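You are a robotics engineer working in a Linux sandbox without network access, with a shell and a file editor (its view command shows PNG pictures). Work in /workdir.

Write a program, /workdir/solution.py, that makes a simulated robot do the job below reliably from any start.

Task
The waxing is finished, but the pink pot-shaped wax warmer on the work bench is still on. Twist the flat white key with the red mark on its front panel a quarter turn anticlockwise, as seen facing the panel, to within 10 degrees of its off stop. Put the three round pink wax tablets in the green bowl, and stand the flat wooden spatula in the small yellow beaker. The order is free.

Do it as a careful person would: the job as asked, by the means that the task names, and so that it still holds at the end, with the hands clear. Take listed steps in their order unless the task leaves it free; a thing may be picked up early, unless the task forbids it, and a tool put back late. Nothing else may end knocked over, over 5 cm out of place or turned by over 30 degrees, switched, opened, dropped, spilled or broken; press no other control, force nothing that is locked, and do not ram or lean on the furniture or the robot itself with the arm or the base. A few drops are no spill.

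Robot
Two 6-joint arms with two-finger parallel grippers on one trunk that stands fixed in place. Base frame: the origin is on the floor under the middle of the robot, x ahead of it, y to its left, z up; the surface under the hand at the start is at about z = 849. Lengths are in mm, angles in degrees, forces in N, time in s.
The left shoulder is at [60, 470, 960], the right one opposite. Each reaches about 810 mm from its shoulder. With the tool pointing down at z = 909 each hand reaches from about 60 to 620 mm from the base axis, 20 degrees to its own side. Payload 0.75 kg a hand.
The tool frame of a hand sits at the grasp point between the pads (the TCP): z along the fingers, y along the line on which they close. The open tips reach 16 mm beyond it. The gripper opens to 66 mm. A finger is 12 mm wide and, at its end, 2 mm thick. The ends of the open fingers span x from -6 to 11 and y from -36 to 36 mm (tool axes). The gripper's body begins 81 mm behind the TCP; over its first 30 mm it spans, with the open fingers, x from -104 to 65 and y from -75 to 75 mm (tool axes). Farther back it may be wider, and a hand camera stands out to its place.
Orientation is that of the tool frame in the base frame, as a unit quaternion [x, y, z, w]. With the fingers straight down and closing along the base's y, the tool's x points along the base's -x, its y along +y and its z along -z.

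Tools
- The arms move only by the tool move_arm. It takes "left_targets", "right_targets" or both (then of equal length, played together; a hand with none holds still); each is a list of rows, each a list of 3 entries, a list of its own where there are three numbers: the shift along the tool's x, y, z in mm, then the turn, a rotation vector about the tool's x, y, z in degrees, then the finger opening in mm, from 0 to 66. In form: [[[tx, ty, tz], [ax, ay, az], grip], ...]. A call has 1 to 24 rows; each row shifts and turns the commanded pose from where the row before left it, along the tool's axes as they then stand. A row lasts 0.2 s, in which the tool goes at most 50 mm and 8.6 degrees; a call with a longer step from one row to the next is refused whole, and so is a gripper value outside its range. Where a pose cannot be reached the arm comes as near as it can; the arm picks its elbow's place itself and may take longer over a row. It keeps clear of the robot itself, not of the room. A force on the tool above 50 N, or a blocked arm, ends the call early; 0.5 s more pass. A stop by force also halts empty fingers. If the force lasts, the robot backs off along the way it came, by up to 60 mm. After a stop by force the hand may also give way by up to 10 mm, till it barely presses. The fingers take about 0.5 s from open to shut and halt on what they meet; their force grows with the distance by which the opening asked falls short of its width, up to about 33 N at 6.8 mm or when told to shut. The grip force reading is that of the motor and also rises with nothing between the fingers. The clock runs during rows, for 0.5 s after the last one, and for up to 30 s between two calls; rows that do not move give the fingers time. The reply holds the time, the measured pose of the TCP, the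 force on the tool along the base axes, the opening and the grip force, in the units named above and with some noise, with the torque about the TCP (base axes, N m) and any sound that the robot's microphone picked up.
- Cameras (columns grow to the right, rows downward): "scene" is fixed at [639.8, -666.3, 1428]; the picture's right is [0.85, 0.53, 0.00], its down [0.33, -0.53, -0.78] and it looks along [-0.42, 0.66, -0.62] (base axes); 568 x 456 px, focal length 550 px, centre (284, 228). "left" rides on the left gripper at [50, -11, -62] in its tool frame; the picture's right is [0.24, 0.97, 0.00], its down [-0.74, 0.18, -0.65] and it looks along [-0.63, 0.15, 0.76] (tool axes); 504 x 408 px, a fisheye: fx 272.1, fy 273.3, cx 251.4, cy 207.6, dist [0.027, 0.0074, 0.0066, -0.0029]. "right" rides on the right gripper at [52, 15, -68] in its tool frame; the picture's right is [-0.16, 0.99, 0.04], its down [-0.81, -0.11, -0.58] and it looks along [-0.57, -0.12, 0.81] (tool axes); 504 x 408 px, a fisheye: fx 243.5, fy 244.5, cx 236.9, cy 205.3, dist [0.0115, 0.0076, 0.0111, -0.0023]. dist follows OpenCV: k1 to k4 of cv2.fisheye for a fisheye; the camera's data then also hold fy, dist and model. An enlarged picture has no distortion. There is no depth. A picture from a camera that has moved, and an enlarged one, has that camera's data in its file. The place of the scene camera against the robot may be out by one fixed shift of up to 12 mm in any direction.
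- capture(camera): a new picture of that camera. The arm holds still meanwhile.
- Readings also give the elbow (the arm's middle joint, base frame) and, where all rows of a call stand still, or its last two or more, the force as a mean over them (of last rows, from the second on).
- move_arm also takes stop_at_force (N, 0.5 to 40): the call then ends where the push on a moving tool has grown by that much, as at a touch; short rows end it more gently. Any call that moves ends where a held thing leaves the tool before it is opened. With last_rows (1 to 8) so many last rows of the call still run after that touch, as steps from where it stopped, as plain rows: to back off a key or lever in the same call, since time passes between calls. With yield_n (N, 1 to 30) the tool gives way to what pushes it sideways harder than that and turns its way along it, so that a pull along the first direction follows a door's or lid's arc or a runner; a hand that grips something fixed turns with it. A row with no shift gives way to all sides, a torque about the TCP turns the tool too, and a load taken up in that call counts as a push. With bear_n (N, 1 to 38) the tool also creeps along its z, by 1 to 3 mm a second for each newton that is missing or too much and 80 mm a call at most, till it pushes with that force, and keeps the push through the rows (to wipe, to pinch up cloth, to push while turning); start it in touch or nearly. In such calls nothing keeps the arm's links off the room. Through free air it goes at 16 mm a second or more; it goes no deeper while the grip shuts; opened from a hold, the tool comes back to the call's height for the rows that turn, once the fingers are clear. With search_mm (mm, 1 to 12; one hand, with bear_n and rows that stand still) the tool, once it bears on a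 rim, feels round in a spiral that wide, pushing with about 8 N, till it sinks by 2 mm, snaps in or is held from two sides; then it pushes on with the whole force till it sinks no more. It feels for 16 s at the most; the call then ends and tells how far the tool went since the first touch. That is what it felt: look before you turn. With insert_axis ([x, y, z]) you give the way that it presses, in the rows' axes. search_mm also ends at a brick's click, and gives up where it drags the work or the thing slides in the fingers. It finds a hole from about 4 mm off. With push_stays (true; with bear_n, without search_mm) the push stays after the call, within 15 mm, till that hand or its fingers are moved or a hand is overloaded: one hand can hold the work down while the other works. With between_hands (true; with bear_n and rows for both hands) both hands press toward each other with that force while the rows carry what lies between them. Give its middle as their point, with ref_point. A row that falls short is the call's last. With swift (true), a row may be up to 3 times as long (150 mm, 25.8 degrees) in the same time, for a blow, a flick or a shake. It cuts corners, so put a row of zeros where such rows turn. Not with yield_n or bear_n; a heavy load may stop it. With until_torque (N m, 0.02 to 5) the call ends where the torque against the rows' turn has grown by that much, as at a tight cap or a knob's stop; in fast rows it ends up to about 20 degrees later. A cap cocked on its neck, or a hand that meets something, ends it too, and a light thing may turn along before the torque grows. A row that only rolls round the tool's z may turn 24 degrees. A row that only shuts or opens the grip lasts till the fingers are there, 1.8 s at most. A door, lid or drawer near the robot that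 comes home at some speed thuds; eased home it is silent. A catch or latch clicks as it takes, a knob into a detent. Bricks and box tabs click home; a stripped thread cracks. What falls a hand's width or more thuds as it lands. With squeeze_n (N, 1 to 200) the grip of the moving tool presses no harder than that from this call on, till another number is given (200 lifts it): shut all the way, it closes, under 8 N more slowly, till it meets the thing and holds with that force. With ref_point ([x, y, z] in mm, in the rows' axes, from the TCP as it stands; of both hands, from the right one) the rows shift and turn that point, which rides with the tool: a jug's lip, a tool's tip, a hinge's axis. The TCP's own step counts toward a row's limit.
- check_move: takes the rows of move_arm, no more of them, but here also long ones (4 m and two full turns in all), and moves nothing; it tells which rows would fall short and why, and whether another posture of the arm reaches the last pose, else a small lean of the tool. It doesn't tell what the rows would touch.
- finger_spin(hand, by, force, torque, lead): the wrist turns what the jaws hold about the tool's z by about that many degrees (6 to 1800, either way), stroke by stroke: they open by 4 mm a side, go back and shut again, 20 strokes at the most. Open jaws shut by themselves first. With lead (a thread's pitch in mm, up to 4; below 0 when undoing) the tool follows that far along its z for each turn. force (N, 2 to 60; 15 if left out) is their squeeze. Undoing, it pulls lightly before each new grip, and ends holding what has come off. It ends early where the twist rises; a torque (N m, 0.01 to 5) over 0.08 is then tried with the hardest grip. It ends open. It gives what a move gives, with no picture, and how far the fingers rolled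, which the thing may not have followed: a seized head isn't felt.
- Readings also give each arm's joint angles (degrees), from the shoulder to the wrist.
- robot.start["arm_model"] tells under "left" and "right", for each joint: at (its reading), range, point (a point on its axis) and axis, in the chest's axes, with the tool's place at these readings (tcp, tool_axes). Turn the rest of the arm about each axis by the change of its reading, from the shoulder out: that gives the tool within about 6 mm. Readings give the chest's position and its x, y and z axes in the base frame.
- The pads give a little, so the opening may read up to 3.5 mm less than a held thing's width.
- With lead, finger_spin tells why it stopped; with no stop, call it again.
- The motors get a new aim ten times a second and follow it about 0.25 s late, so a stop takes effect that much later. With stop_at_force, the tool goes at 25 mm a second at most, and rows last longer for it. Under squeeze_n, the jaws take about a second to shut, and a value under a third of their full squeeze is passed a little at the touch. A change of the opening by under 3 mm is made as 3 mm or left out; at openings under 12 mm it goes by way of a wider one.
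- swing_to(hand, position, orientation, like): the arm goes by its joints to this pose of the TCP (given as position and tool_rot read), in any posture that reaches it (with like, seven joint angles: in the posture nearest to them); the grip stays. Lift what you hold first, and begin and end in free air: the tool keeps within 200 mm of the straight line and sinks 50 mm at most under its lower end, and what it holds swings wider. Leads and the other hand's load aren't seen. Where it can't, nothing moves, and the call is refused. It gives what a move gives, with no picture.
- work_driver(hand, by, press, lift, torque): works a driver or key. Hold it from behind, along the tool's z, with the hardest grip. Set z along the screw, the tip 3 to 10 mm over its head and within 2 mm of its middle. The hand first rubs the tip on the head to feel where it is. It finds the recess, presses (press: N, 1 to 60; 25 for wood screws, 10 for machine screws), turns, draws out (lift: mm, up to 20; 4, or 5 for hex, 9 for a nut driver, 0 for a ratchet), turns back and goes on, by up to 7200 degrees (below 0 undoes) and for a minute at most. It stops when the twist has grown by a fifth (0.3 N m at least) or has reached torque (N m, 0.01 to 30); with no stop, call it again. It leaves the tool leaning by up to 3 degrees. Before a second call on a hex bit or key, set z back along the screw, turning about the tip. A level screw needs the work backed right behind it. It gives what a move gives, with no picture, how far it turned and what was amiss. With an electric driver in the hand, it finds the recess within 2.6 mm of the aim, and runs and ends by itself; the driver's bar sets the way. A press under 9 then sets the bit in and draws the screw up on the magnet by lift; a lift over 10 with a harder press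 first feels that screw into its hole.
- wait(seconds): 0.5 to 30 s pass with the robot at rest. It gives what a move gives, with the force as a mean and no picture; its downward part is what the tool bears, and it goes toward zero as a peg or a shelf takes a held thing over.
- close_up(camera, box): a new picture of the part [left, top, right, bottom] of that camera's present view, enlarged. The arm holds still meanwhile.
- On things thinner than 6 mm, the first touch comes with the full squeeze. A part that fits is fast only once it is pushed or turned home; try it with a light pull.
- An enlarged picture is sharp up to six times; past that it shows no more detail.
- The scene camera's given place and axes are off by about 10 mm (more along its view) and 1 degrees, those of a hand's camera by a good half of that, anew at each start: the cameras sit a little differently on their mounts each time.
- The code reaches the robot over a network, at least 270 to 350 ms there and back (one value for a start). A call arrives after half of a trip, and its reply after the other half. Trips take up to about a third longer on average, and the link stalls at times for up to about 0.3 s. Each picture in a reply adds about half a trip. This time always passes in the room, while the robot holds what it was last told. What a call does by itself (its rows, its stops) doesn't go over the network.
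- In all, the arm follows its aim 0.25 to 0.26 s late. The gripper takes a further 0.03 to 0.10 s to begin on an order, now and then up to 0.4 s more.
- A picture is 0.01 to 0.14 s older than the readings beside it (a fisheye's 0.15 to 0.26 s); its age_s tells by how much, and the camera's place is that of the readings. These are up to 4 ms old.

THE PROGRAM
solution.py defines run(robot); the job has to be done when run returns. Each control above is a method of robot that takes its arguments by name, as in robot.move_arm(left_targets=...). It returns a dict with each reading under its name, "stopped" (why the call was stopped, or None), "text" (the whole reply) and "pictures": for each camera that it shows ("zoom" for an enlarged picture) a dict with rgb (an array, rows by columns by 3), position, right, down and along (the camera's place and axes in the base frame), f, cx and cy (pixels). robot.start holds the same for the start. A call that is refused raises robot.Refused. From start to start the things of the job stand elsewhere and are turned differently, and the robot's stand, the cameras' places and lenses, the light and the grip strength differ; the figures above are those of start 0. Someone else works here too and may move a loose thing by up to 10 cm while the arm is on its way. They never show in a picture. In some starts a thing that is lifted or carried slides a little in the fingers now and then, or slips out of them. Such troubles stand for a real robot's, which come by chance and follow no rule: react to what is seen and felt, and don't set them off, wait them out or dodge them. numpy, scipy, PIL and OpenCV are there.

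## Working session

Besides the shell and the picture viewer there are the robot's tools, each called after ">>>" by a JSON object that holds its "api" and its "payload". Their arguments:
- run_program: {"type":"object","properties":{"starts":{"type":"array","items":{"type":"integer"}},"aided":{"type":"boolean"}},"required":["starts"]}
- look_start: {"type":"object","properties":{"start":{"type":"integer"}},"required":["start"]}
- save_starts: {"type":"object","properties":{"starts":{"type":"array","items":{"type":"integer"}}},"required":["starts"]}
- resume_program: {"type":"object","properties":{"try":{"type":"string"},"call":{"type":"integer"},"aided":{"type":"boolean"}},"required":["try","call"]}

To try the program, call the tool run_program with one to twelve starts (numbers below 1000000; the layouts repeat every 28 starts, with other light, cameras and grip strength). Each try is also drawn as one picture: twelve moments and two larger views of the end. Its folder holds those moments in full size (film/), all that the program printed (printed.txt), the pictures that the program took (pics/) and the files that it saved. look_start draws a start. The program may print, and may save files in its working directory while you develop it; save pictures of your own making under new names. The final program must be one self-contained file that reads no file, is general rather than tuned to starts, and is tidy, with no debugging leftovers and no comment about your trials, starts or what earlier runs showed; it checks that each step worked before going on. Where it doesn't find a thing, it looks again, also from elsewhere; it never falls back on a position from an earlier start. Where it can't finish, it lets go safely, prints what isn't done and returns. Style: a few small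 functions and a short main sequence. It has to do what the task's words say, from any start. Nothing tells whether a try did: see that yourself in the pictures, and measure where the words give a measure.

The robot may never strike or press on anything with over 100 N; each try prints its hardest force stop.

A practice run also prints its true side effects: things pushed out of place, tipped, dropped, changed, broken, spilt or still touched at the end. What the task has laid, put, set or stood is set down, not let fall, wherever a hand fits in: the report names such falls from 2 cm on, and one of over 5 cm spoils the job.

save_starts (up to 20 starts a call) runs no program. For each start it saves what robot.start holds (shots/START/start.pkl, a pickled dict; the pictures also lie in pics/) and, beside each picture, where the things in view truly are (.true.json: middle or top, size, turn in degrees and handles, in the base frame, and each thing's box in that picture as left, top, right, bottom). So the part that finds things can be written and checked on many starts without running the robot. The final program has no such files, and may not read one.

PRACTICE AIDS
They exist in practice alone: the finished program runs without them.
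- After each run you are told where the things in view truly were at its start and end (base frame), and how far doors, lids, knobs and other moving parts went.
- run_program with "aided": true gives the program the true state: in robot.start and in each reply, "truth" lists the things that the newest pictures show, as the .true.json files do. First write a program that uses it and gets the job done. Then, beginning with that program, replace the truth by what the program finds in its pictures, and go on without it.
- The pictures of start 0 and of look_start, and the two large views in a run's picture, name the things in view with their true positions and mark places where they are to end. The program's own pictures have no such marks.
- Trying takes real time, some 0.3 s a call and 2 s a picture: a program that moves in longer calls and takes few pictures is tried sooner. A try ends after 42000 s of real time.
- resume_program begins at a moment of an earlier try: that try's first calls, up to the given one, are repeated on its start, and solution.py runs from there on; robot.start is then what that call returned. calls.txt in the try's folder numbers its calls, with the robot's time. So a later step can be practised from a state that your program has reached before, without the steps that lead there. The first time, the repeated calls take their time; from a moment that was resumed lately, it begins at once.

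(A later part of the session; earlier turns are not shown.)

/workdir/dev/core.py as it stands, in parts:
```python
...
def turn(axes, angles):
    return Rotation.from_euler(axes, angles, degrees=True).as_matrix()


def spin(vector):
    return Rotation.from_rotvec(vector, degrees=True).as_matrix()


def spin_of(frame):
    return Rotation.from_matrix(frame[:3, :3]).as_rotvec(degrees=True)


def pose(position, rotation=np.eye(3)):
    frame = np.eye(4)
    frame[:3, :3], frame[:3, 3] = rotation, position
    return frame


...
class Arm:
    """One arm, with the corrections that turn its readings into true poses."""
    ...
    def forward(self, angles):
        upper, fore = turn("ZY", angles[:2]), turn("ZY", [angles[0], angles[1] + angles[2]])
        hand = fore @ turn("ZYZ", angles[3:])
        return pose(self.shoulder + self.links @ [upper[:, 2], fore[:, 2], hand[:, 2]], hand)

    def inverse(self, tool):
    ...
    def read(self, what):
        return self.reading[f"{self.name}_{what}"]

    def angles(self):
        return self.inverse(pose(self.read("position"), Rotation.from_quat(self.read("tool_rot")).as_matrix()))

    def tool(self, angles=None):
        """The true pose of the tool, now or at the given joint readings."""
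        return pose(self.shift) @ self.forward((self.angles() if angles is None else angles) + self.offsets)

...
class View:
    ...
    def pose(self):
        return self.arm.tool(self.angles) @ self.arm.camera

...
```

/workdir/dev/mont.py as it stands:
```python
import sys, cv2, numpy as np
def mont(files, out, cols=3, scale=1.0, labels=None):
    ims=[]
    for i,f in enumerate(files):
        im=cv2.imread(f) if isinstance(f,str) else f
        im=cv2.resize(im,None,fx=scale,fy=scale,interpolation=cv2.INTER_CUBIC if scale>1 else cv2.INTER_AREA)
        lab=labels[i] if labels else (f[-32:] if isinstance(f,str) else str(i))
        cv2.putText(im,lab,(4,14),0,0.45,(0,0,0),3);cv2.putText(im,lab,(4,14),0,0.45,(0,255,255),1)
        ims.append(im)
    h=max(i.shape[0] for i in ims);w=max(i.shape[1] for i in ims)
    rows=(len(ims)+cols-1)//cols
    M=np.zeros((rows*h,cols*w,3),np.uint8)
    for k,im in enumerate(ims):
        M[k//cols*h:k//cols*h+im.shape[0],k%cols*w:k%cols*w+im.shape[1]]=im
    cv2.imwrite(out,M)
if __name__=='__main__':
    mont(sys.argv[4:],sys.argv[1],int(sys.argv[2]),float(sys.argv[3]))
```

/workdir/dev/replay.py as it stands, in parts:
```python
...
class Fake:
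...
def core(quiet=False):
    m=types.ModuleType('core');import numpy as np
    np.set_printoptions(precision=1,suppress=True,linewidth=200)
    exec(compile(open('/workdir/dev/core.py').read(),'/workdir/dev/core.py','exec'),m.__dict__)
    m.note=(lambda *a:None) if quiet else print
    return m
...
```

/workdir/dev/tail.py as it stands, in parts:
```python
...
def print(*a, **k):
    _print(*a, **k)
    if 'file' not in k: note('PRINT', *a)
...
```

>>> {"api": "run_program", "payload": {"starts": [2,5,10], "aided": true}}

```text
start 2: the program ran to its end; ended at 426 s after 242 calls; force stops 0; side effects: none; picture: runs/008_start2/film.png
truly, at the start (base frame, mm): wax warmer dial middle [623.0, 61.0, 899.0], turned to 90.0 degrees (shut 0.0, open 180.0); wax tablet middle [537.0, 183.0, 861.0], turned 119.0 degrees; mask bowl middle [341.0, 317.0, 882.0], turned 46.0 degrees; wax tablet middle [308.0, 149.0, 861.0], turned 56.0 degrees; wax tablet middle [395.0, 27.0, 861.0], turned -110.0 degrees; wooden spatula middle [517.0, -47.0, 856.0], turned -14.0 degrees; rinse beaker top [395.0, -246.0, 859.0], turned -111.0 degrees; rinse beaker middle [395.0, -246.0, 897.0], turned -111.0 degrees; comb middle [547.0, 316.0, 857.0], turned -84.0 degrees; lid middle [589.0, -222.0, 923.0], turned -32.0 degrees; uv steriliser start button middle [651.0, 225.0, 944.0], slid to -0.0 (shut 0.0, open 2.0); toothbrush middle [588.0, 307.0, 862.0], turned -81.0 degrees; bath salt jar middle [589.0, -222.0, 891.0], turned -32.0 degrees; face steamer switch middle [661.0, -123.0, 889.0], turned to -12.0 degrees (shut -12.0, open 12.0)
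truly, at the end (base frame, mm): wax warmer dial middle [609.0, 46.0, 899.0], turned to 0.0 degrees (shut 0.0, open 180.0); wax tablet middle [345.0, 317.0, 865.0], turned 167.0 degrees; mask bowl middle [343.0, 317.0, 882.0], turned 47.0 degrees; wax tablet middle [325.0, 328.0, 874.0], turned 74.0 degrees; wax tablet middle [363.0, 307.0, 876.0], turned -89.0 degrees; wooden spatula middle [407.0, -259.0, 923.0], turned 124.0 degrees; rinse beaker top [395.0, -246.0, 859.0], turned -111.0 degrees; rinse beaker middle [395.0, -246.0, 897.0], turned -111.0 degrees; mouth guard middle [555.0, 471.0, 861.0], turned -84.0 degrees; scaled tap aerator middle [544.0, 531.0, 861.0], turned -84.0 degrees; ultrasonic cleaner start button middle [598.0, 501.0, 913.0], slid to -0.0 (shut 0.0, open 2.0); comb middle [547.0, 316.0, 857.0], turned -84.0 degrees; silver bracelet middle [538.0, 600.0, 860.0], turned -84.0 degrees; lid middle [589.0, -222.0, 923.0], turned -32.0 degrees; toothbrush middle [588.0, 307.0, 862.0], turned -81.0 degrees; nail tip holder middle [617.0, -365.0, 865.0], turned -125.0 degrees
truly, parts that move: wax warmer dial turns from 0 (shut) to 180 (open) degrees: 90 at the start, -0 to 90 on the way, 0 at the end; uv steriliser start button slides from 0 (shut) to 2 (open) mm: -0 at the start, -0 to -0 on the way, -0 at the end; face steamer switch turns from -12 (shut) to 12 (open) degrees: -12 at the start, -12 to -12 on the way, -12 at the end; ultrasonic cleaner start button slides from 0 (shut) to 2 (open) mm: -0 at the start, -0 to -0 on the way, -0 at the end; uv steriliser lid turns from 0 (shut) to 105 (open) degrees: -0 at the start, -0 to -0 on the way, -0 at the end; nail lamp start button slides from 0 (shut) to 2 (open) mm: -0 at the start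, -0 to -0 on the way, -0 at the end
Setback: the wax tablet is not where it was seen

start 5: the program ran to its end; ended at 389 s after 226 calls; force stops 0; side effects: none; picture: runs/008_start5/film.png
truly, at the start (base frame, mm): wax warmer dial middle [614.0, -70.0, 897.0], turned to 90.0 degrees (shut 0.0, open 180.0); wax tablet middle [445.0, 77.0, 859.0], turned -72.0 degrees; mask bowl middle [403.0, 191.0, 881.0], turned 111.0 degrees; wax tablet middle [377.0, -21.0, 859.0], turned 175.0 degrees; wax tablet middle [531.0, -45.0, 859.0], turned -105.0 degrees; wooden spatula middle [489.0, -213.0, 854.0], turned 32.0 degrees; rinse beaker top [419.0, -328.0, 857.0], turned 72.0 degrees; rinse beaker middle [419.0, -328.0, 895.0], turned 72.0 degrees; comb middle [541.0, 188.0, 855.0], turned -84.0 degrees; toothbrush middle [582.0, 177.0, 860.0], turned -84.0 degrees; uv steriliser start button middle [643.0, 93.0, 942.0], slid to -0.0 (shut 0.0, open 2.0); lid middle [590.0, -320.0, 921.0], turned -86.0 degrees; mouth guard middle [548.0, 340.0, 859.0], turned -85.0 degrees; bath salt jar middle [590.0, -320.0, 889.0], turned -86.0 degrees
truly, at the end (base frame, mm): wax warmer dial middle [619.0, -72.0, 897.0], turned to 0.0 degrees (shut 0.0, open 180.0); wax tablet middle [403.0, 193.0, 863.0], turned -66.0 degrees; mask bowl middle [402.0, 193.0, 881.0], turned 110.0 degrees; wax tablet middle [418.0, 180.0, 875.0], turned -167.0 degrees; wax tablet middle [387.0, 207.0, 875.0], turned -100.0 degrees; wooden spatula middle [436.0, -332.0, 921.0], turned -12.0 degrees; rinse beaker top [419.0, -328.0, 857.0], turned 72.0 degrees; rinse beaker middle [419.0, -328.0, 895.0], turned 72.0 degrees; silver bracelet middle [530.0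, 469.0, 858.0], turned -85.0 degrees; scaled tap aerator middle [537.0, 399.0, 859.0], turned -85.0 degrees; ultrasonic cleaner start button middle [591.0, 369.0, 911.0], slid to -0.0 (shut 0.0, open 2.0); mouth guard middle [548.0, 340.0, 859.0], turned -85.0 degrees; lid middle [590.0, -320.0, 921.0], turned -86.0 degrees; bath salt jar middle [590.0, -320.0, 889.0], turned -86.0 degrees; ultrasonic cleaner lid middle [669.0, 422.0, 969.0], turned to -0.0 degrees (shut 0.0, open 105.0); nail tip holder middle [616.0, -437.0, 864.0], turned -85.0 degrees
truly, parts that move: wax warmer dial turns from 0 (shut) to 180 (open) degrees: 90 at the start, -0 to 90.1 on the way, 0 at the end; uv steriliser start button slides from 0 (shut) to 2 (open) mm: -0 at the start, -0 to -0 on the way, -0 at the end; ultrasonic cleaner start button slides from 0 (shut) to 2 (open) mm: -0 at the start, -0 to -0 on the way, -0 at the end; ultrasonic cleaner lid turns from 0 (shut) to 105 (open) degrees: -0 at the start, -0 to -0 on the way, -0 at the end; uv steriliser lid turns from 0 (shut) to 105 (open) degrees: -0 at the start, -0 to -0 on the way, -0 at the end; face steamer switch turns from -12 (shut) to 12 (open) degrees: -12 at the start, -12 to -12 on the way, -12 at the end; nail lamp start button slides from 0 (shut) to 2 (open) mm: -0 at the start, -0 to -0 on the way, -0 at the end

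start 10: the program ran to its end; ended at 566 s after 330 calls; force stops 0; side effects: none; picture: runs/008_start10/film.png
truly, at the start (base frame, mm): wax warmer dial middle [658.0, 98.0, 894.0], turned to 90.0 degrees (shut 0.0, open 180.0); wax tablet middle [485.0, 184.0, 856.0], turned -148.0 degrees; mask bowl middle [404.0, 316.0, 878.0], turned 165.0 degrees; wax tablet middle [404.0, 178.0, 856.0], turned -131.0 degrees; wax tablet middle [497.0, 61.0, 856.0], turned -176.0 degrees; wooden spatula middle [374.0, 7.0, 851.0], turned -164.0 degrees; rinse beaker top [447.0, -108.0, 854.0], turned 148.0 degrees; rinse beaker middle [447.0, -108.0, 892.0], turned 148.0 degrees; lid middle [587.0, -118.0, 918.0], turned -68.0 degrees; bath salt jar middle [587.0, -118.0, 886.0], turned -68.0 degrees; comb middle [638.0, 370.0, 852.0], turned -92.0 degrees; uv steriliser start button middle [721.0, 251.0, 939.0], slid to -0.0 (shut 0.0, open 2.0); face steamer switch middle [655.0, -90.0, 884.0], turned to -12.0 degrees (shut -12.0, open 12.0); toothbrush middle [681.0, 359.0, 857.0], turned -96.0 degrees
truly, at the end (base frame, mm): wax warmer dial middle [658.0, 98.0, 894.0], turned to 90.0 degrees (shut 0.0, open 180.0); wax tablet middle [420.0, 307.0, 871.0], turned -137.0 degrees; mask bowl middle [400.0, 318.0, 878.0], turned 166.0 degrees; wax tablet middle [403.0, 318.0, 860.0], turned -100.0 degrees; wax tablet middle [380.0, 323.0, 869.0], turned -160.0 degrees; wooden spatula middle [461.0, -118.0, 918.0], turned -33.0 degrees; rinse beaker top [447.0, -108.0, 854.0], turned 148.0 degrees; heated roller middle [549.0, -478.0, 879.0], turned -97.0 degrees; comb middle [638.0, 370.0, 852.0], turned -92.0 degrees; heated roller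 middle [543.0, -528.0, 879.0], turned -97.0 degrees; heated roller middle [537.0, -578.0, 879.0], turned -97.0 degrees; uv steriliser start button middle [721.0, 251.0, 939.0], slid to -0.0 (shut 0.0, open 2.0); toothbrush middle [681.0, 359.0, 857.0], turned -96.0 degrees; nail tip holder middle [574.0, -310.0, 862.0], turned -79.0 degrees; rinse beaker middle [447.0, -108.0, 892.0], turned 148.0 degrees
truly, parts that move: wax warmer dial turns from 0 (shut) to 180 (open) degrees: 90 at the start, 90 to 90 on the way, 90 at the end; uv steriliser start button slides from 0 (shut) to 2 (open) mm: -0 at the start, -0 to -0 on the way, -0 at the end; face steamer switch turns from -12 (shut) to 12 (open) degrees: -12 at the start, -12 to -12 on the way, -12 at the end; roller set switch turns from -12 (shut) to 12 (open) degrees: -12 at the start, -12 to -12 on the way, -12 at the end; nail lamp start button slides from 0 (shut) to 2 (open) mm: -0 at the start, -0 to -0 on the way, -0 at the end; ultrasonic cleaner start button slides from 0 (shut) to 2 (open) mm: -0 at the start, -0 to -0 on the way, -0 at the end; uv steriliser lid turns from 0 (shut) to 105 (open) degrees: -0 at the start, -0 to -0 on the way, -0 at the end
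Setback: the fingers have missed the key
Setback: the fingers have missed the key
Setback: no wax warmer is in sight
Setback: no wax warmer is in sight
Setback: no wax warmer is in sight
Not done: switch the wax warmer off.
```

```bash
cd /workdir && for s in 2 5 10; do echo == $s; sed -n '/switch_off/,/stand_spatula/p' runs/008_start$s/notes.txt | grep -v "find [bs]\|find wax tab\|TRUE wax tab" | cut -c1-190 | head -24; done; grep -h "filling" runs/008_start{2,5,10}/notes.txt | awk '{printf "%s %s/%s  ", substr($3,1,2),$4,$5}'
```

```text
== 2
[173] switch_off
[173]    choose 143 right slack 2 gap 9 [ 49.8  77.1  17.7 -37.9  32.1 -51.6] [ 75.8  41.9 -50. ]
[179]    mark 0.95 23.8
[182]    mark 1.08 19.1
[182]    key [615.6  59.9 899.4] miss 0.0 angle 89.9 from guess [ 5.1 -2.1  1.1]
[182]    choose 180 right slack 4 gap 3 [ 49.6  74.9  25.2 -52.   24.6 -40.2] [ 79.3  43.8 -42.3]
[187]    near [ 1.4  4.  -0.4] [-0.5  0.1 -0.1] [-16.2, -20.8, 5.5]
[188]    width 13.0 6.7
[189]   !! move_arm {'heard': 'click'}
[189]    roll [ 0.2 -0.2  1.4] [0.1 0.  1. ] [0.6, 1.0, 2.1] 0.21 12.5
[194]   TRUE wax warmer dial (609.0, 46.0, 899.0) None None 0.0
[194]   TRUE wax warmer (703.0, 69.0, 907.0) -76.0 0 None
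[194]    mark 0.97 40.8
[197]    mark 0.80 31.3
[197]    key [600.   43.9 898.4] miss 0.1 angle -0.9 from guess [-15.6 -16.   -1. ]
[197] stand_spatula
== 5
[163] switch_off
[163]    choose 86 right slack 22 gap 14 [ 44.8  57.2  53.7 -57.5  39.1 -23.2] [ 81.4   9.3 -57.4]
[169]    mark 0.94 27.3
[172]    mark 0.84 21.4
[172]    key [603.3 -66.  898.9] miss 0.2 angle 90.2 from guess [ 3.4 -0.2  1.8]
[172]    choose 87 right slack 22 gap 12 [ 45.2  57.3  56.5 -69.3  37.7 -12.6] [ 86.    9.8 -50. ]
[177]    near [ 0.4  0.6 -0.5] [-0.1  0.1  0.1] [-13.8, -13.2, 2.7]
[178]    width 8.9 22.8
[179]   !! move_arm {'heard': 'click'}
[179]    roll [ 1.6 -0.1  1.6] [-0.1  0.3  0.8] [2.4, 4.5, 3.4] 0.23 14.4
[184]   TRUE wax warmer dial (619.0, -72.0, 897.0) None None 0.0
[184]   TRUE wax warmer (714.0, -56.0, 905.0) -80.0 0 None
[184]    mark 0.89 26.2
[187]    mark 0.81 23.8
[187]    key [607.9 -67.2 897.4] miss 0.0 angle -0.6 from guess [ 4.7 -1.2 -1.5]
[187] stand_spatula
== 10
[139] switch_off
[139]    choose 118 left slack 3 gap 13 [ -35.3   53.6   61.1   44.7   15.2 -156.3] [ 75.5 -31.7 -57.4]
[143]    mark 1.03 23.6
[146]    mark 0.83 19.7
[146]    key [647.7  99.2 893. ] miss 0.1 angle 90.0 from guess [ 7.2 -9.1 -0.5]
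[146]    choose 170 left slack 1 gap 5 [ -29.4   55.4   64.6 -112.3   12.5    3.9] [ 68.7 -59.2 -42.3]
[147]   !! move_arm {'left hand out of reach, approached as far as the arm can': "row 3 (row 3: the arm can't take that pose from this posture; short by 5.0 mm and 5.0 degrees)"}
[148]   !! move_arm {'left hand out of reach, approached as far as the arm can': "row 1 (row 1: the arm can't take that pose from this posture; short by 5.0 mm and 3.0 degrees)"}
[149]   !! move_arm {'left hand out of reach, approached as far as the arm can': "row 1 (row 1: the arm can't take that pose from this posture; short by 4.0 mm and 2.0 degrees)"}
[150]   !! move_arm {'left hand out of reach, approached as far as the arm can': "row 1 (row 1: the arm can't take that pose from this posture; short by 3.0 mm and 1.0 degrees)"}
[151]   !! move_arm {'left hand out of reach, approached as far as the arm can': 'row 2 (row 2: joint 4, 6 at its end (1 is at the shoulder); short by 3.0 mm and 2.0 degrees)'}
[151]    near [  4.2 -20.2 -37.7] [-7.2  5.8 -5.4] [-11.2, 4.8, 9.1]
[154] PRINT Setback: the fingers have missed the key
[154] draw_back
[155] look_round
[156]   !! move_arm {'left hand out of reach, approached as far as the arm can': 'row 4 (row 4: joint 4, 6 at its end (1 is at the shoulder); short by 22.0 mm and 4.0 degrees)'}
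[159]   !! move_arm {'left hand out of reach, approached as far as the arm can': 'row 3 (row 3: joint 4, 6 at its end (1 is at the shoulder); short by 6.0 mm and 3.0 degrees)'}
[165]   !! move_arm {'left hand out of reach, approached as far as the arm can': 'row 5 (row 5: joint 4, 6 at its end (1 is at the shoulder); short by 16.0 mm and 4.0 degrees)'}
[168]   !! move_arm {'left hand out of reach, approached as far as the arm can': 'row 3 (row 3: joint 4, 6 at its end (1 is at the shoulder); short by 18.0 mm and 4.0 degrees)'}
[181]    find wax warmer 0.50 [679.8  98.4 849.5] -8.6
[181] switch_off
[181]    choose 133 left slack 3 gap 9 [ -37.3   58.9   51.    49.6   25.3 -162.1] [ 79.3 -20.7 -57.4]
[182]   !! move_arm {'left hand out of reach, approached as far as the arm can': 'row 3 (row 3: joint 4, 6 at its end (1 is at the shoulder); short by 10.0 mm and 2.0 degrees)'}
[183]   !! move_arm {'left hand out of reach, approached as far as the arm can': 'row 2 (row 2: joint 4, 6 at its end (1 is at the shoulder); short by 12.0 mm and 2.0 degrees)'}
bo 0/3404  bo 642/578  bo 630/3403  bo 1114/610  bo 772/3325  bo 1620/713  be 271/807  be 331/59  bo 0/2974  bo 675/47  bo 536/3132  bo 1272/69  bo 561/3124  bo 1839/0  be 0/0  be 724/179  bo 0/1529  bo 684/0  bo 682/1300  bo 1161/0  bo 1030/2038  bo 1707/0  be 43/0  be 671/270  
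```

```bash
cd /workdir && cat > dev/t6.py <<'E'
import sys;sys.path.insert(0,'dev')
from replay import *
import numpy as np
m=core(True)
def leads(run,name):
    f=Fake(run);a=m.Arm(f,name);cmd=a.tool();D=[];q0=a.angles()
    for i,(n,kw,o) in enumerate(f.L):
        if n!='move_arm' or name+'_targets' not in kw: continue
        c0=a.inverse(cmd)
        for sh,tw,g in kw[name+'_targets']: cmd=cmd@m.pose(sh,m.spin(tw))
        a.reading=o;q=a.angles();T=a.tool()
        J=np.array([np.r_[(a.tool(q+d)-T)[:3,3]/1000,np.radians(m.spin_of(a.tool(q+d)@np.linalg.inv(T)))]/np.radians(.01) for d in np.eye(6)*.01])
        tau=-J@np.r_[a.read('force'),a.read('ft_torque')]
        D.append((i,q,q-q0,a.inverse(cmd)-q,tau,a.inverse(cmd)-c0,{k:v for k,v in kw.items() if 'targets' not in k},o['stopped']));q0=q
    return D
if __name__=='__main__':
  for d in leads(sys.argv[1],sys.argv[2]):
    if int(sys.argv[3])<=d[0]<=int(sys.argv[4]): print(d[0],'q',d[1][:3],'dq',d[2],'lead',d[3],'tau',d[4],d[6] or '',d[7] or '')
E
python3 dev/t6.py runs/008_start2 right 175 222
```

```text
175 q [53.1 65.6  5.7] dq [ 40.2  80.7 -88.2 -26.1 -48.   15. ] lead [ 0.3  0.2  0.  -0.4 -0.6  0.4] tau [ 1.6  2.5  1.1  0.5 -0.4 -0. ]  
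176 q [53.5 63.6 32.2] dq [  0.4  -2.   26.5 -13.1 -20.6  18.1] lead [-0.1 -2.2  2.5 -1.8 -1.1  1.7] tau [-2.  -0.2  2.7  0.1  2.5 -0. ]  
177 q [53.4 63.3 37.1] dq [-0.  -0.3  4.9 -4.8 -3.4  6.9] lead [ 0.  -3.2  2.5 -1.6 -1.3  1.5] tau [-2.2 -2.4  2.7  0.   3.  -0.1]  
178 q [53.4 63.1 37.6] dq [-0.  -0.2  0.4 -0.6 -0.3  0.5] lead [ 0.  -3.1  2.1 -1.1 -1.1  1. ] tau [-2.3 -3.   2.3  0.   2.9 -0. ]  
180 q [50.4 59.6 49.5] dq [-3.  -3.4 11.9 -9.9 -9.1 10.5] lead [-0.2 -2.5  1.3 -1.7 -0.7  1.4] tau [-2.9 -4.7  0.8 -0.   1.8  0. ]  
181 q [50.3 59.4 49.7] dq [-0.1 -0.2  0.2  0.  -0.2  0. ] lead [-0.1 -2.3  1.  -1.8 -0.5  1.4] tau [-3.1 -4.3  1.1  0.   1.9  0.1]  
183 q [50.4 61.7 44.4] dq [  0.    2.2  -5.4 -11.1  -0.6   9.7] lead [ 0.1 -0.   0.6 -2.1 -0.3  1.8] tau [ 2.4  3.6 -0.3 -0.  -1.9 -0.1]  
184 q [50.3 67.5 37.9] dq [-0.   5.9 -6.4  5.   0.5 -5.5] lead [ 0.   0.   0.6 -1.  -0.   0.8] tau [ 2.9  3.3 -0.9  0.1 -1.8  0. ]  
185 q [50.  70.5 32.9] dq [-0.3  3.  -5.   6.4  1.3 -6.4] lead [-0.1 -0.   0.5 -1.7 -0.1  1.2] tau [ 2.2  2.5 -1.1  0.1 -1.7  0.1]  
186 q [49.8 73.  28.4] dq [-0.2  2.5 -4.5  2.5  1.2 -3.5] lead [-0.2 -0.1  0.8 -1.2 -0.4  0.9] tau [ 2.5  3.6 -0.3  0.3 -1.7  0.1]  
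187 q [49.8 74.9 25.2] dq [-0.   1.9 -3.2  3.8  0.3 -3.7] lead [-0.5 -0.2  0.8 -1.7 -0.2  1.3] tau [ 2.2  2.9 -0.8  0.2 -1.9  0.1]  
188 q [49.6 75.2 24.7] dq [-0.2  0.3 -0.5  0.6  0.4 -0.6] lead [-0.2 -0.5  1.3 -2.3 -0.6  1.9] tau [ 2.6  2.7 -0.6  0.2 -1.8  0. ] {'squeeze_n': 8} 
189 q [49.5 75.4 24.2] dq [ -0.1   0.2  -0.5  -0.6   0.1 -90.9] lead [-0.2 -0.7  1.8 -1.8 -0.7  0.6] tau [-0.1  1.7  1.1 -0.1  0.3 -0.2]  
190 q [49.5 75.3 24.5] dq [-0.  -0.1  0.3  0.  -0.2 -1. ] lead [-0.2 -0.6  1.5 -1.8 -0.5  1.6] tau [-0.3  1.5  0.8  0.1 -0.  -0. ] {'squeeze_n': 200} 
191 q [50.5 64.  47.2] dq [  1.  -11.3  22.7 -21.7  -4.   23.7] lead [ 0.2 -2.5  1.  -1.4 -0.   1.1] tau [-1.3 -5.7  0.1 -0.1  1.4 -0.1]  
192 q [53.8 62.  38.3] dq [ 3.3 -2.  -8.9 25.1 10.2 67.1] lead [ 0.1 -2.5  0.4 -0.5 -0.4  0.5] tau [ 1.  -6.4 -3.8 -0.5 -0.7  0.1]  
193 q [53.8 61.9 38.3] dq [-0.  -0.1  0.   0.4 -0.1 -0.1] lead [ 0.1 -2.4  0.4 -0.9 -0.3  0.7] tau [-0.6 -5.7 -3.6 -0.6 -0.4  0. ]  
195 q [50.5 59.8 48.6] dq [ -3.3  -2.1  10.3 -10.4  -8.7  10.8] lead [-0.2 -2.2  0.9 -1.7 -0.4  1.6] tau [-3.7 -3.9  1.7 -0.1  2.3 -0.1]  
196 q [50.5 59.8 48.6] dq [ 0.  -0.  -0.  -0.   0.1 -0. ] lead [-0.2 -2.2  0.9 -1.7 -0.5  1.6] tau [-2.6 -4.2  1.5 -0.1  2.  -0.1]  
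198 q [58.2 55.1 39.9] dq [   7.7   -4.7   -8.7   13.9   44.  -123.8] lead [ 0.1 -2.   0.3 -0.3  0.  -0.4] tau [-1.8 -2.   1.9 -0.   3.4  0. ]  
199 q [60.7 53.6 36.8] dq [  2.5  -1.5  -3.1   4.9  14.4 -41.1] lead [ 0.3 -2.   0.4 -0.3  0.1 -0.2] tau [-1.9 -1.7  2.5 -0.   4.1  0. ]  
200 q [60.7 53.6 36.8] dq [0. 0. 0. 0. 0. 0.] lead [ 0.3 -2.   0.4 -0.3  0.1 -0.2] tau [-2.2 -1.2  2.9 -0.   4.3  0. ]  
202 q [60.7 53.7 42.4] dq [-0.   0.1  5.6 -0.7 -6.3  3.3] lead [-0.3  0.2  1.3 -0.5 -1.   0.4] tau [-1.3  3.4  2.4  0.4  0.5 -0. ]  
203 q [60.  56.5 46.1] dq [-0.7  2.9  3.7 -0.7 -4.4  2.7] lead [-0.1  0.7  0.3 -0.5  0.   0. ] tau [-0.9  3.1  2.4  0.6  0.5  0. ]  
204 q [60.  56.6 46.1] dq [-0.   0.   0.  -0.  -0.1  0. ] lead [-0.1  0.6  0.3 -0.5  0.1  0. ] tau [-0.5  3.   2.4  0.6  0.5  0. ]  
206 q [60.  58.1 46.2] dq [-0.   1.5  0.1 -0.6 -0.4  0.6] lead [ 0.2  0.1  1.  -0.4 -0.4  0.5] tau [ 1.8  0.9 -1.5 -0.  -2.1 -0. ]  
207 q [60.3 58.3 47.4] dq [ 0.3  0.3  1.2 -0.1 -1.3  1.6] lead [ 0.1  0.1  1.3 -0.6 -0.7  0.4] tau [ 0.2  2.7  2.3  0.7  0.5 -0. ]  
208 q [60.3 58.8 47.8] dq [ 0.1  0.4  0.5 -0.4 -0.9  0.6] lead [ 0.  -0.   1.4 -0.5 -0.8  0.2] tau [-0.6  2.9  2.   0.5  0.2 -0. ]  
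209 q [60.3 58.8 48.2] dq [-0.  -0.   0.3 -0.1 -0.3 -0. ] lead [-0.   0.1  1.4 -0.6 -0.8  0.3] tau [0.1 2.6 2.  0.6 0.2 0. ]  
210 q [60.3 59.  48.2] dq [ 0.   0.2  0.  -0.1 -0.2  0.1] lead [-0.   0.   1.5 -0.6 -0.8  0.4] tau [-1.   3.7  3.1  0.7  0.8 -0. ]  
211 q [60.4 59.  48.3] dq [ 0.1  0.1  0.1 -0.5 -0.   0.5] lead [-0.2  0.1  1.5 -0.2 -1.   0.1] tau [-2.1  5.2  4.8  0.9  1.8 -0. ]  
212 q [60.4 59.1 48.2] dq [ 0.   0.1 -0.1  0.   0.  -0. ] lead [-0.2  0.2  1.7 -0.3 -1.3  0.3] tau [-0.6  4.8  2.7  0.7  0.1 -0. ]  
213 q [60.4 59.1 48.3] dq [ 0.  -0.   0.1 -0.1 -0.   0.1] lead [-0.2  0.4  1.8 -0.2 -1.4  0.4] tau [-1.6  6.8  4.8  1.2  0.9 -0. ]  
214 q [60.5 59.  48.5] dq [ 0.  -0.1  0.2 -0.3 -0.5  0. ] lead [-0.2  0.6  1.6 -0.  -1.1  0.5] tau [-3.2  8.3  6.6  1.3  1.7 -0.1]  
215 q [60.6 58.8 49. ] dq [ 0.1 -0.1  0.5 -0.6 -0.5  0.2] lead [-0.3  0.8  1.1  0.6 -0.6  0.4] tau [-2.1  7.9  6.4  1.6  1.8  0. ]  
216 q [60.5 58.9 46.5] dq [-0.1  0.  -2.5  2.3  4.1 -3.4] lead [-0.3 -1.9  0.8 -0.2 -0.4 -0. ] tau [ 0.8 -3.9 -3.3 -0.8 -0.9 -0. ]  
217 q [57.  48.9  7.7] dq [ -3.5  -9.9 -38.8   5.2  40.8 -17.2] lead [-0.1 -2.2  1.8 -0.2 -0.5  0.7] tau [-2.  -0.6  1.5 -0.5  3.5  0. ]  
218 q [18.8 33.7 28. ] dq [-38.2 -15.2  20.3  51.7  13.  135.4] lead [ 0.4 -1.1 -0.8 -0.5  1.1  0.6] tau [ 0.8  0.8  4.8 -0.1  5.1 -0.1]  
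219 q [11.  30.1 33.5] dq [-7.8 -3.6  5.5 10.6  2.1 27. ] lead [ -7.9 -10.8  37.1   2.2 -17.6  14.5] tau [ 1.1  0.4  4.4 -0.3  4.5  0. ]  
220 q [10.8 29.  41.8] dq [-0.1 -1.1  8.3 -2.2 -6.1 -3.9] lead [ -7.7  -9.3  35.1   3.4 -17.2  14.8] tau [ 1.4  0.6  4.3 -0.4  3.3  0. ]  
221 q [10.9 29.  41.9] dq [ 0.1  0.   0.1 -0.  -0.2 -0. ] lead [ -7.8  -9.3  34.9   3.5 -17.1  14.8] tau [ 1.8  0.5  4.3 -0.2  3.3 -0. ]  
```

```bash
cd /workdir && cat > dev/t7.py <<'E'
import sys;sys.path.insert(0,'dev')
from replay import *
import numpy as np
from scipy.optimize import least_squares
m=core(True);np.set_printoptions(precision=2)
def data(run,name):
    f=Fake(run);a=m.Arm(f,name);cmd=a.tool();C=[a.angles()];I=[];Q=[]
    for i,(n,kw,o) in enumerate(f.L):
        if n!='move_arm' or name+'_targets' not in kw: continue
        if o['stopped'] or any('reach' in k for k in o) or 'squeeze_n' in kw: break
        for sh,tw,g in kw[name+'_targets']: cmd=cmd@m.pose(sh,m.spin(tw));C.append(a.inverse(cmd))
        I.append(len(C)-1);Q.append(a.angles())
    C=np.array(C);G=[]
    for q in C:
        T=a.forward(q);u=m.turn('z',q[0])[:,0];s1,s2,s3=np.sin(np.radians(q[1])),np.sin(np.radians(q[1]+q[2])),T[:3,2]@u
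        F=m.turn('ZY',[q[0],q[1]+q[2]]);t=np.cross(T[:3,2],[0,0,-1])
        G.append([0,.65*s1+.28*s2+.07*s3,.8*s2+.2*s3,t@F[:,2],t@(F@m.turn('z',q[3]))[:,1],0])
    return C,np.array(G),np.array(I),np.array(Q)
for run in sys.argv[1:]:
  for name in('left','right'):
    C,G,I,Q=data(run,name);out=[]
    ok=(Q[:,2]>20)&(Q[:,4]>20)
    for j in range(6):
        def r(p):
            h=abs(p[0]+p[1]*abs(G[:,j]));c=C[:,j]+p[2]+p[3]*G[:,j];x=C[0,j];X=[]
            for cc,hh in zip(c,h): x=min(max(x,cc-hh),cc+hh);X.append(x)
            return np.r_[(np.array(X)[I]-Q[:,j])[ok],.1*p]
        s=least_squares(r,np.array([.3,.3,0,0]),loss='soft_l1',f_scale=.15,diff_step=1e-3);out.append('%.2f+%.2fg sag%.1f (%.2f)'%(*s.x[[0,1,3]],s.fun.std()))
    print(run[-7:],name[0],len(I),' | '.join(out))
E
python3 dev/t7.py runs/008_start{2,5,10} runs/004_start{1,7}; grep '!!' runs/008_start{2,5}/notes.txt | cut -c1-250
```

```text
_start2 l 106 29.39+0.00g sag0.0 (0.30) | -23.49+64.63g sag-91.4 (1.52) | 35.01+12.08g sag-0.5 (0.35) | 24.98+5.61g sag5.9 (0.26) | 36.45+0.01g sag0.0 (0.35) | -0.64+0.00g sag0.0 (25.09)
_start2 r 38 26.34+0.00g sag0.0 (1.50) | 28.65+18.99g sag-14.9 (0.65) | -30.33+-25.49g sag-0.4 (0.60) | 43.17+10.19g sag12.5 (0.75) | 44.71+4.24g sag5.6 (0.90) | -53.74+0.09g sag0.0 (0.91)
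_start5 l 92 3.43+0.00g sag0.0 (8.86) | 21.57+-24.54g sag-102.1 (1.24) | 26.34+19.43g sag-0.8 (0.33) | 15.41+9.23g sag11.7 (0.22) | 30.57+-6.01g sag-13.7 (0.45) | 29.22+-0.00g sag0.0 (5.35)
_start5 r 33 -5.47+-0.00g sag0.0 (10.79) | 33.33+17.88g sag-10.5 (0.64) | 26.93+22.89g sag2.3 (0.56) | 14.71+8.26g sag9.5 (0.31) | 25.07+0.66g sag3.9 (0.50) | 52.85+0.19g sag0.0 (0.93)
start10 l 95 8.57+0.00g sag0.0 (6.67) | -12.77+32.86g sag-92.3 (1.19) | 38.50+13.06g sag-0.2 (0.41) | 40.23+3.80g sag4.4 (0.46) | 46.71+13.80g sag13.0 (0.57) | -52.62+-0.00g sag0.0 (0.53)
start10 r 90 42.50+0.05g sag0.0 (0.45) | 35.82+0.42g sag0.3 (0.42) | 24.80+19.43g sag-12.6 (0.37) | -0.01+37.45g sag37.5 (0.54) | 31.34+3.77g sag10.6 (0.38) | 151.75+0.01g sag0.0 (1.62)
_start1 l 46 -7.69+-0.00g sag0.0 (8.69) | -13.52+17.00g sag-97.9 (1.63) | 15.65+12.65g sag-5.4 (0.31) | 17.07+58.58g sag60.6 (1.19) | 73.72+-129.45g sag10.6 (2.31) | 30.14+0.00g sag0.0 (9.35)
_start1 r 38 -11.32+0.13g sag0.0 (8.74) | 15.58+-23.70g sag-84.3 (1.65) | 18.03+16.19g sag-5.7 (0.41) | 9.10+7.44g sag7.4 (8.78) | 32.49+12.19g sag14.7 (0.61) | -30.39+-0.00g sag0.0 (9.68)
_start7 l 50 -11.91+-0.01g sag0.0 (7.66) | 31.01+11.04g sag-6.6 (0.50) | 19.18+15.79g sag-0.0 (0.33) | 28.21+15.36g sag15.2 (0.51) | 35.77+-41.61g sag49.7 (1.06) | 30.13+0.00g sag0.0 (9.36)
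_start7 r 51 15.48+-0.00g sag0.0 (8.14) | 27.72+3.15g sag-0.6 (0.37) | 18.35+13.86g sag-5.1 (0.33) | 29.82+18.34g sag18.4 (0.56) | 39.62+4.77g sag5.1 (0.68) | 66.02+0.04g sag0.0 (0.88)
runs/008_start2/notes.txt:[189]   !! move_arm {'heard': 'click'}
runs/008_start2/notes.txt:[219]   !! move_arm {'right hand out of reach, approached as far as the arm can': 'row 6 (row 6: joint 5 at its end (1 is at the shoulder); short by 8.0 mm and 5.0 degrees)'}
runs/008_start5/notes.txt:[129]   !! move_arm {'stopped': "stopped in row 3 (right hand): the force on the tool changed by as much as was asked; the commanded pose now lies on the row's line, as far along as the tool got", 'stopped in row 3 (right ha
runs/008_start5/notes.txt:[179]   !! move_arm {'heard': 'click'}
```

```bash
cd /workdir && sed -i 's/        I.append(len(C)-1)/        a.reading=o;I.append(len(C)-1)/' dev/t7.py && python3 dev/t7.py runs/008_start{2,5,10} runs/004_start{1,7}; sed -n '/stand_spatula/,$p' runs/008_start2/notes.txt | cut -c1-200
```

```text
_start2 l 106 0.13+-0.00g sag0.0 (0.17) | 0.72+0.45g sag1.6 (0.20) | 0.76+-0.45g sag-0.7 (0.36) | 0.37+-0.36g sag-0.7 (0.26) | 0.16+0.18g sag-0.7 (0.28) | 0.24+0.00g sag0.0 (0.24)
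_start2 r 38 0.12+0.00g sag0.0 (0.35) | 0.50+0.95g sag2.4 (0.26) | -0.87+1.19g sag-5.9 (0.61) | -0.03+0.32g sag1.5 (0.53) | 0.06+0.23g sag0.7 (0.33) | 0.13+0.00g sag0.0 (0.55)
_start5 l 92 -0.14+-0.00g sag0.0 (0.26) | 0.81+0.51g sag1.4 (0.36) | 1.29+-1.11g sag-1.4 (0.40) | 0.10+1.05g sag-0.9 (0.28) | 0.21+0.36g sag0.7 (0.29) | 0.08+-0.00g sag0.0 (0.31)
_start5 r 33 0.04+0.00g sag0.0 (0.26) | 0.46+0.88g sag1.6 (0.14) | -0.28+0.66g sag-1.8 (0.31) | 0.14+-0.24g sag-1.0 (0.24) | 0.10+-0.19g sag0.9 (0.19) | 0.16+0.00g sag0.0 (0.30)
start10 l 95 0.11+0.00g sag0.0 (0.14) | 0.54+0.93g sag1.7 (0.18) | 0.42+-0.02g sag0.1 (0.29) | 0.09+0.47g sag-0.3 (0.23) | 0.31+0.00g sag0.2 (0.22) | 0.10+-0.00g sag0.0 (0.20)
start10 r 90 0.00+-0.01g sag0.0 (0.45) | 0.82+0.69g sag1.3 (0.19) | -0.58+1.17g sag-0.8 (0.25) | 0.07+0.42g sag-0.3 (0.36) | 0.24+-0.69g sag0.6 (0.22) | 0.02+0.00g sag0.0 (0.45)
_start1 l 46 0.19+-0.00g sag0.0 (0.24) | 0.58+0.77g sag1.7 (0.20) | -0.08+0.39g sag-1.8 (0.45) | 0.24+1.05g sag-0.9 (0.31) | 0.29+-0.34g sag0.9 (0.30) | 0.31+0.00g sag0.0 (0.28)
_start1 r 38 0.13+0.00g sag0.0 (0.35) | 0.49+0.86g sag1.0 (0.23) | 0.31+0.03g sag1.6 (0.24) | 0.38+-0.01g sag-0.4 (0.34) | 0.18+-0.21g sag0.4 (0.17) | 0.14+0.00g sag0.0 (0.37)
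_start7 l 50 0.06+0.00g sag0.0 (0.25) | 0.51+1.12g sag1.7 (0.17) | 0.18+0.38g sag-0.4 (0.32) | 0.14+0.09g sag0.3 (0.27) | 0.42+-0.45g sag0.4 (0.22) | 0.16+-0.00g sag0.0 (0.24)
_start7 r 51 0.12+-0.00g sag0.0 (0.20) | 0.67+0.60g sag1.5 (0.17) | 0.84+-0.41g sag-0.0 (0.34) | 0.13+0.77g sag0.0 (0.31) | 0.40+-0.67g sag0.4 (0.26) | 0.14+0.00g sag0.0 (0.31)
[197] stand_spatula
[197]    choose 27 right slack 20 gap 19 [ 60.3  59.2  47.8 -41.9  67.3 -95.2] [ 57.  -14.2 -80.9]
[197]    choose 27 right slack 20 gap 19 [ 60.3  59.2  47.8 -41.9  67.3 -95.2] [ 57.  -14.2 -80.9]
[201]    find beaker 0.30 [ 406.4 -173.8  854.4] 0.0
[201]    find spatula 1.00 [522.5 -46.4 854.4] 166.3
[201]    choose 26 right slack 20 gap 19 [ 60.2  59.1  47.9 -41.9  67.  -95.5] [ 57.1 -13.9 -80.9]
[203]    lower [35] [ 1.1 -0.7 34.2] [ 0.5 -0.   0.3] [1.1, 3.9, 5.5]
[205]    find beaker 0.00 [ 289.  -356.5  854.4] 0.0
[205]    find spatula 1.00 [521.8 -46.8 854.4] 166.3
[205]    choose 2 right slack 20 gap 19 [ 60.2  59.   48.3 -41.9  66.9 -95.4] [ 57.1 -13.9 -80.9]
[209]    lower [20, 10, 4, 1] [-0.4  0.4  2.1] [ 0.1  0.  -0.1] [2.1, 2.6, 4.6]
[210]    touch [456.9 -30.3 869.3] [2.1, 5.6, 6.0]
[211]    touch [457.  -30.1 869.2] [3.4, 9.7, 7.9]
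[212]    touch [457.1 -29.9 869.2] [-0.5, 1.0, 8.3]
[213]    touch [457.1 -29.9 869.1] [1.4, 6.2, 11.3]
[214]    touch [457.3 -29.1 869. ] [2.1, 11.9, 13.5]
[215]    width 17.2
[216]    choose 30 right slack 16 gap 108 [ 48.   25.   80.2 -40.1  86.5 107.9] [ 33.1 -50.3 -79.9]
[219]   !! move_arm {'right hand out of reach, approached as far as the arm can': 'row 6 (row 6: joint 5 at its end (1 is at the shoulder); short by 8.0 mm and 5.0 degrees)'}
[222]   TRUE wooden spatula (376.0, -293.0, 1123.0) 150.0 18 None inhand [ 2.6 -1.6  1.8] tilt 18
[222]    find beaker 1.00 [ 399.7 -245.5  854.4] 0.0
[222]    filling beaker 271 807
[225]   TRUE wooden spatula (406.0, -259.0, 1049.0) 121.0 74 None inhand [ 1.9 -2.8 -0.5] tilt 74
[228]    lower [0, -12, -45] [ -0.1  -1.8 -44.5] [-0.3  0.1  0.1] [8.5, 12.6, 3.9]
[232]    lower [25, 10, 3, 0] [0.3 1.4 0.7] [ 0.2 -0.  -0. ] [1.3, 1.9, 5.7]
[234]   TRUE wooden spatula (408.0, -260.0, 933.0) 120.0 73 None inhand [ 2.4 -1.9 -1. ] tilt 73
[241]   TRUE wooden spatula (407.0, -259.0, 923.0) 124.0 58 None
[241]   TRUE heated roller (647.0, -575.0, 884.0) -84.0 0 None
[241]    find beaker 0.80 [ 398.6 -246.1  854.4] 0.0
[241]    filling beaker 331 59
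[241] park
[242] cpu 33
```

```bash
cd /workdir && for s in 2 5 10; do echo == $s; sed -n '/stow_tablets/,/switch_off/p' runs/008_start$s/notes.txt | grep "TRUE\|PRINT\|\[8, 0\]\|\[5, 0\]\|width\|find bowl" | cut -c1-110 | sed 's/wax tablet/tab/; s/\.0//g; s/None//' | awk '/find bowl/{printf "b%s ",$4;next}{print}'; done; sed -n '/stand_spatula/,$p' runs/008_start{5,10}/notes.txt | grep "TRUE wooden"; python3 dev/mont.py view/a.png 4 0.65 $(for s in 2 5 10; do ls runs/008_start$s/pics/*_right.png | tail -4; done)
```

```text
== 2
b00 b00 [64]    width 37.4
[68]   TRUE tab (346, 315, 1017) 166 1  inhand [ 0.8 -2.4 -2.5] tilt 1
b0.71 [73]    lower [8, 0] [-0.  -0.1 -0.3] [ 0.  -0.1  0.2] [3, -0.7, 6.2]
[75]   TRUE tab (343, 316, 872) 166 1  inhand [ 1.9 -3.7 -2. ] tilt 0
[81]   TRUE tab (344, 316, 865) 166 0 
b10 [93]    width 37.2
[97]   TRUE tab (346, 313, 1011) -86 2  inhand [ 1.8 -3.  -0.2] tilt 2
b0.71 [102]    lower [8, 0] [0.6 0.1 0.1] [-0.   0.2  0.3] [2.8, -3.1, 6.3]
[104]   TRUE tab (362, 308, 884) -86 0  inhand [ 2.1 -2.6 -0.1] tilt 0
[110]   TRUE tab (363, 307, 876) -89 44 
b10 b0.45 [117]   TRUE tab (355, 114, 861) 54 0 
b02 [117] PRINT Setback: the tab is not where it was seen
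b0.79 b05 b00 [156]    width 37.4
[160]   TRUE tab (348, 312, 1014) 76 2  inhand [ 1.  -2.5 -1.1] tilt 2
b0.76 [165]    lower [8, 0] [-0.1  0.3 -0.2] [-0.1  0.3 -0.2] [2.3, -1.8, 5.8]
[167]   TRUE tab (327, 328, 884) 76 0  inhand [ 1.6 -2.7 -0.8] tilt 0
[173]   TRUE tab (325, 328, 874) 74 37 
b10 == 5
b0.71 b0.25 [64]    width 37
[68]   TRUE tab (408, 184, 1004) -65 4  inhand [-5.8 -3.2  1.4] tilt 0
b10 [73]    lower [8, 0] [ 0.1 -0.  -1.6] [0.1 0.1 0. ] [0.9, 0, 5.6]
[75]   TRUE tab (403, 190, 867) -65 4  inhand [-5.7 -3.7  1. ] tilt 0
[81]   TRUE tab (404, 191, 863) -65 0 
b10 b0.14 b00 [93]    width 36.3
[97]   TRUE tab (408, 187, 1004) -167 8  inhand [-5.5 -2.6  1.5] tilt 8
b10 [102]    lower [8, 0] [-0.2 -0.3  0.1] [-0.1  0.3 -0.3] [2.8, -1.4, 6.8]
[104]   TRUE tab (419, 177, 879) -167 2  inhand [-5.  -3.6  4.3] tilt 0
[110]   TRUE tab (420, 178, 875) -166 8 
b10 b00 b00 [123]    width 37
[129]    lower [5, 0] [0.9 0.6 8. ] [ 0.  -0.   0.2] [-6.6, -7.7, 0.2]
[137]   TRUE tab (482, 53, 859) -105 0 
b0.25 b00 [146]    width 36.6
[150]   TRUE tab (409, 185, 1003) -99 8  inhand [-6.6 -3.1  1. ] tilt 8
b10 [155]    lower [8, 0] [ 0.4 -0.2 -0.4] [0.2 0.1 0. ] [3.7, -1.2, 6.5]
[157]   TRUE tab (388, 203, 882) -99 0  inhand [-6.3 -2.9  1.2] tilt 0
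[163]   TRUE tab (387, 207, 875) -100 13 
b10 == 10
b0.96 b0.44 [64]    width 35.5
[68]   TRUE tab (409, 309, 1008) -101 2  inhand [ 0.2 -0.5  0.1] tilt 1
b10 [73]    lower [8, 0] [ 0.9  0.4 -0.5] [-0.   0.  -0.1] [2.6, -2.3, 7.1]
[75]   TRUE tab (406, 316, 865) -101 1  inhand [-0.  -0.9  0.4] tilt 0
[81]   TRUE tab (406, 316, 860) -101 0 
b10 b0.75 b0.24 [93]    width 36.5
[97]   TRUE tab (414, 312, 1011) -139 1  inhand [-1.3  0.3 -0.8] tilt 1
b10 [102]    lower [8, 0] [-1.1 -1.4 -0.5] [ 0.2 -0.  -0.1] [2.4, -0.7, 6.5]
[104]   TRUE tab (425, 305, 879) -138 0  inhand [-1.8 -0.4 -0.5] tilt 0
[110]   TRUE tab (424, 305, 871) -137 45 
b10 b00 b00 [122]    width 37.1
[126]   TRUE tab (410, 316, 1002) -157 8  inhand [-1.  -0.1 -2. ] tilt 8
b10 [131]    lower [8, 0] [-0.6 -0.4 -0. ] [-0.   0.   0.2] [1.9, -1.2, 6]
[133]   TRUE tab (386, 324, 881) -157 0  inhand [-1.1 -0.2 -2.3] tilt 0
[139]   TRUE tab (420, 307, 871) -137 45 
[139]   TRUE mask bowl (400, 318, 878) 166 0 
[139]   TRUE tab (403, 318, 860) -100 0 
[139]   TRUE tab (380, 323, 869) -160 37 
b10 [206]   TRUE wooden spatula (373.0, -381.0, 1062.0) -9.0 4 None inhand [-5.3 -2.4  3.1] tilt 1
[209]   TRUE wooden spatula (456.0, -335.0, 1057.0) -10.0 71 None inhand [-7.8 -3.4  0.2] tilt 67
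[218]   TRUE wooden spatula (444.0, -332.0, 936.0) -10.0 70 None inhand [-7.7 -2.9 -0.2] tilt 66
[225]   TRUE wooden spatula (436.0, -332.0, 921.0) -12.0 58 None
[309]   TRUE wooden spatula (394.0, -147.0, 1075.0) -31.0 2 None inhand [ 3.6 -1.1 -0.3] tilt 3
[312]   TRUE wooden spatula (464.0, -121.0, 1047.0) -32.0 72 None inhand [ 1.9 -1.3 -2.8] tilt 73
[321]   TRUE wooden spatula (463.0, -118.0, 929.0) -31.0 73 None inhand [ 0.6 -0.5 -3.1] tilt 73
[328]   TRUE wooden spatula (461.0, -118.0, 918.0) -33.0 58 None
```

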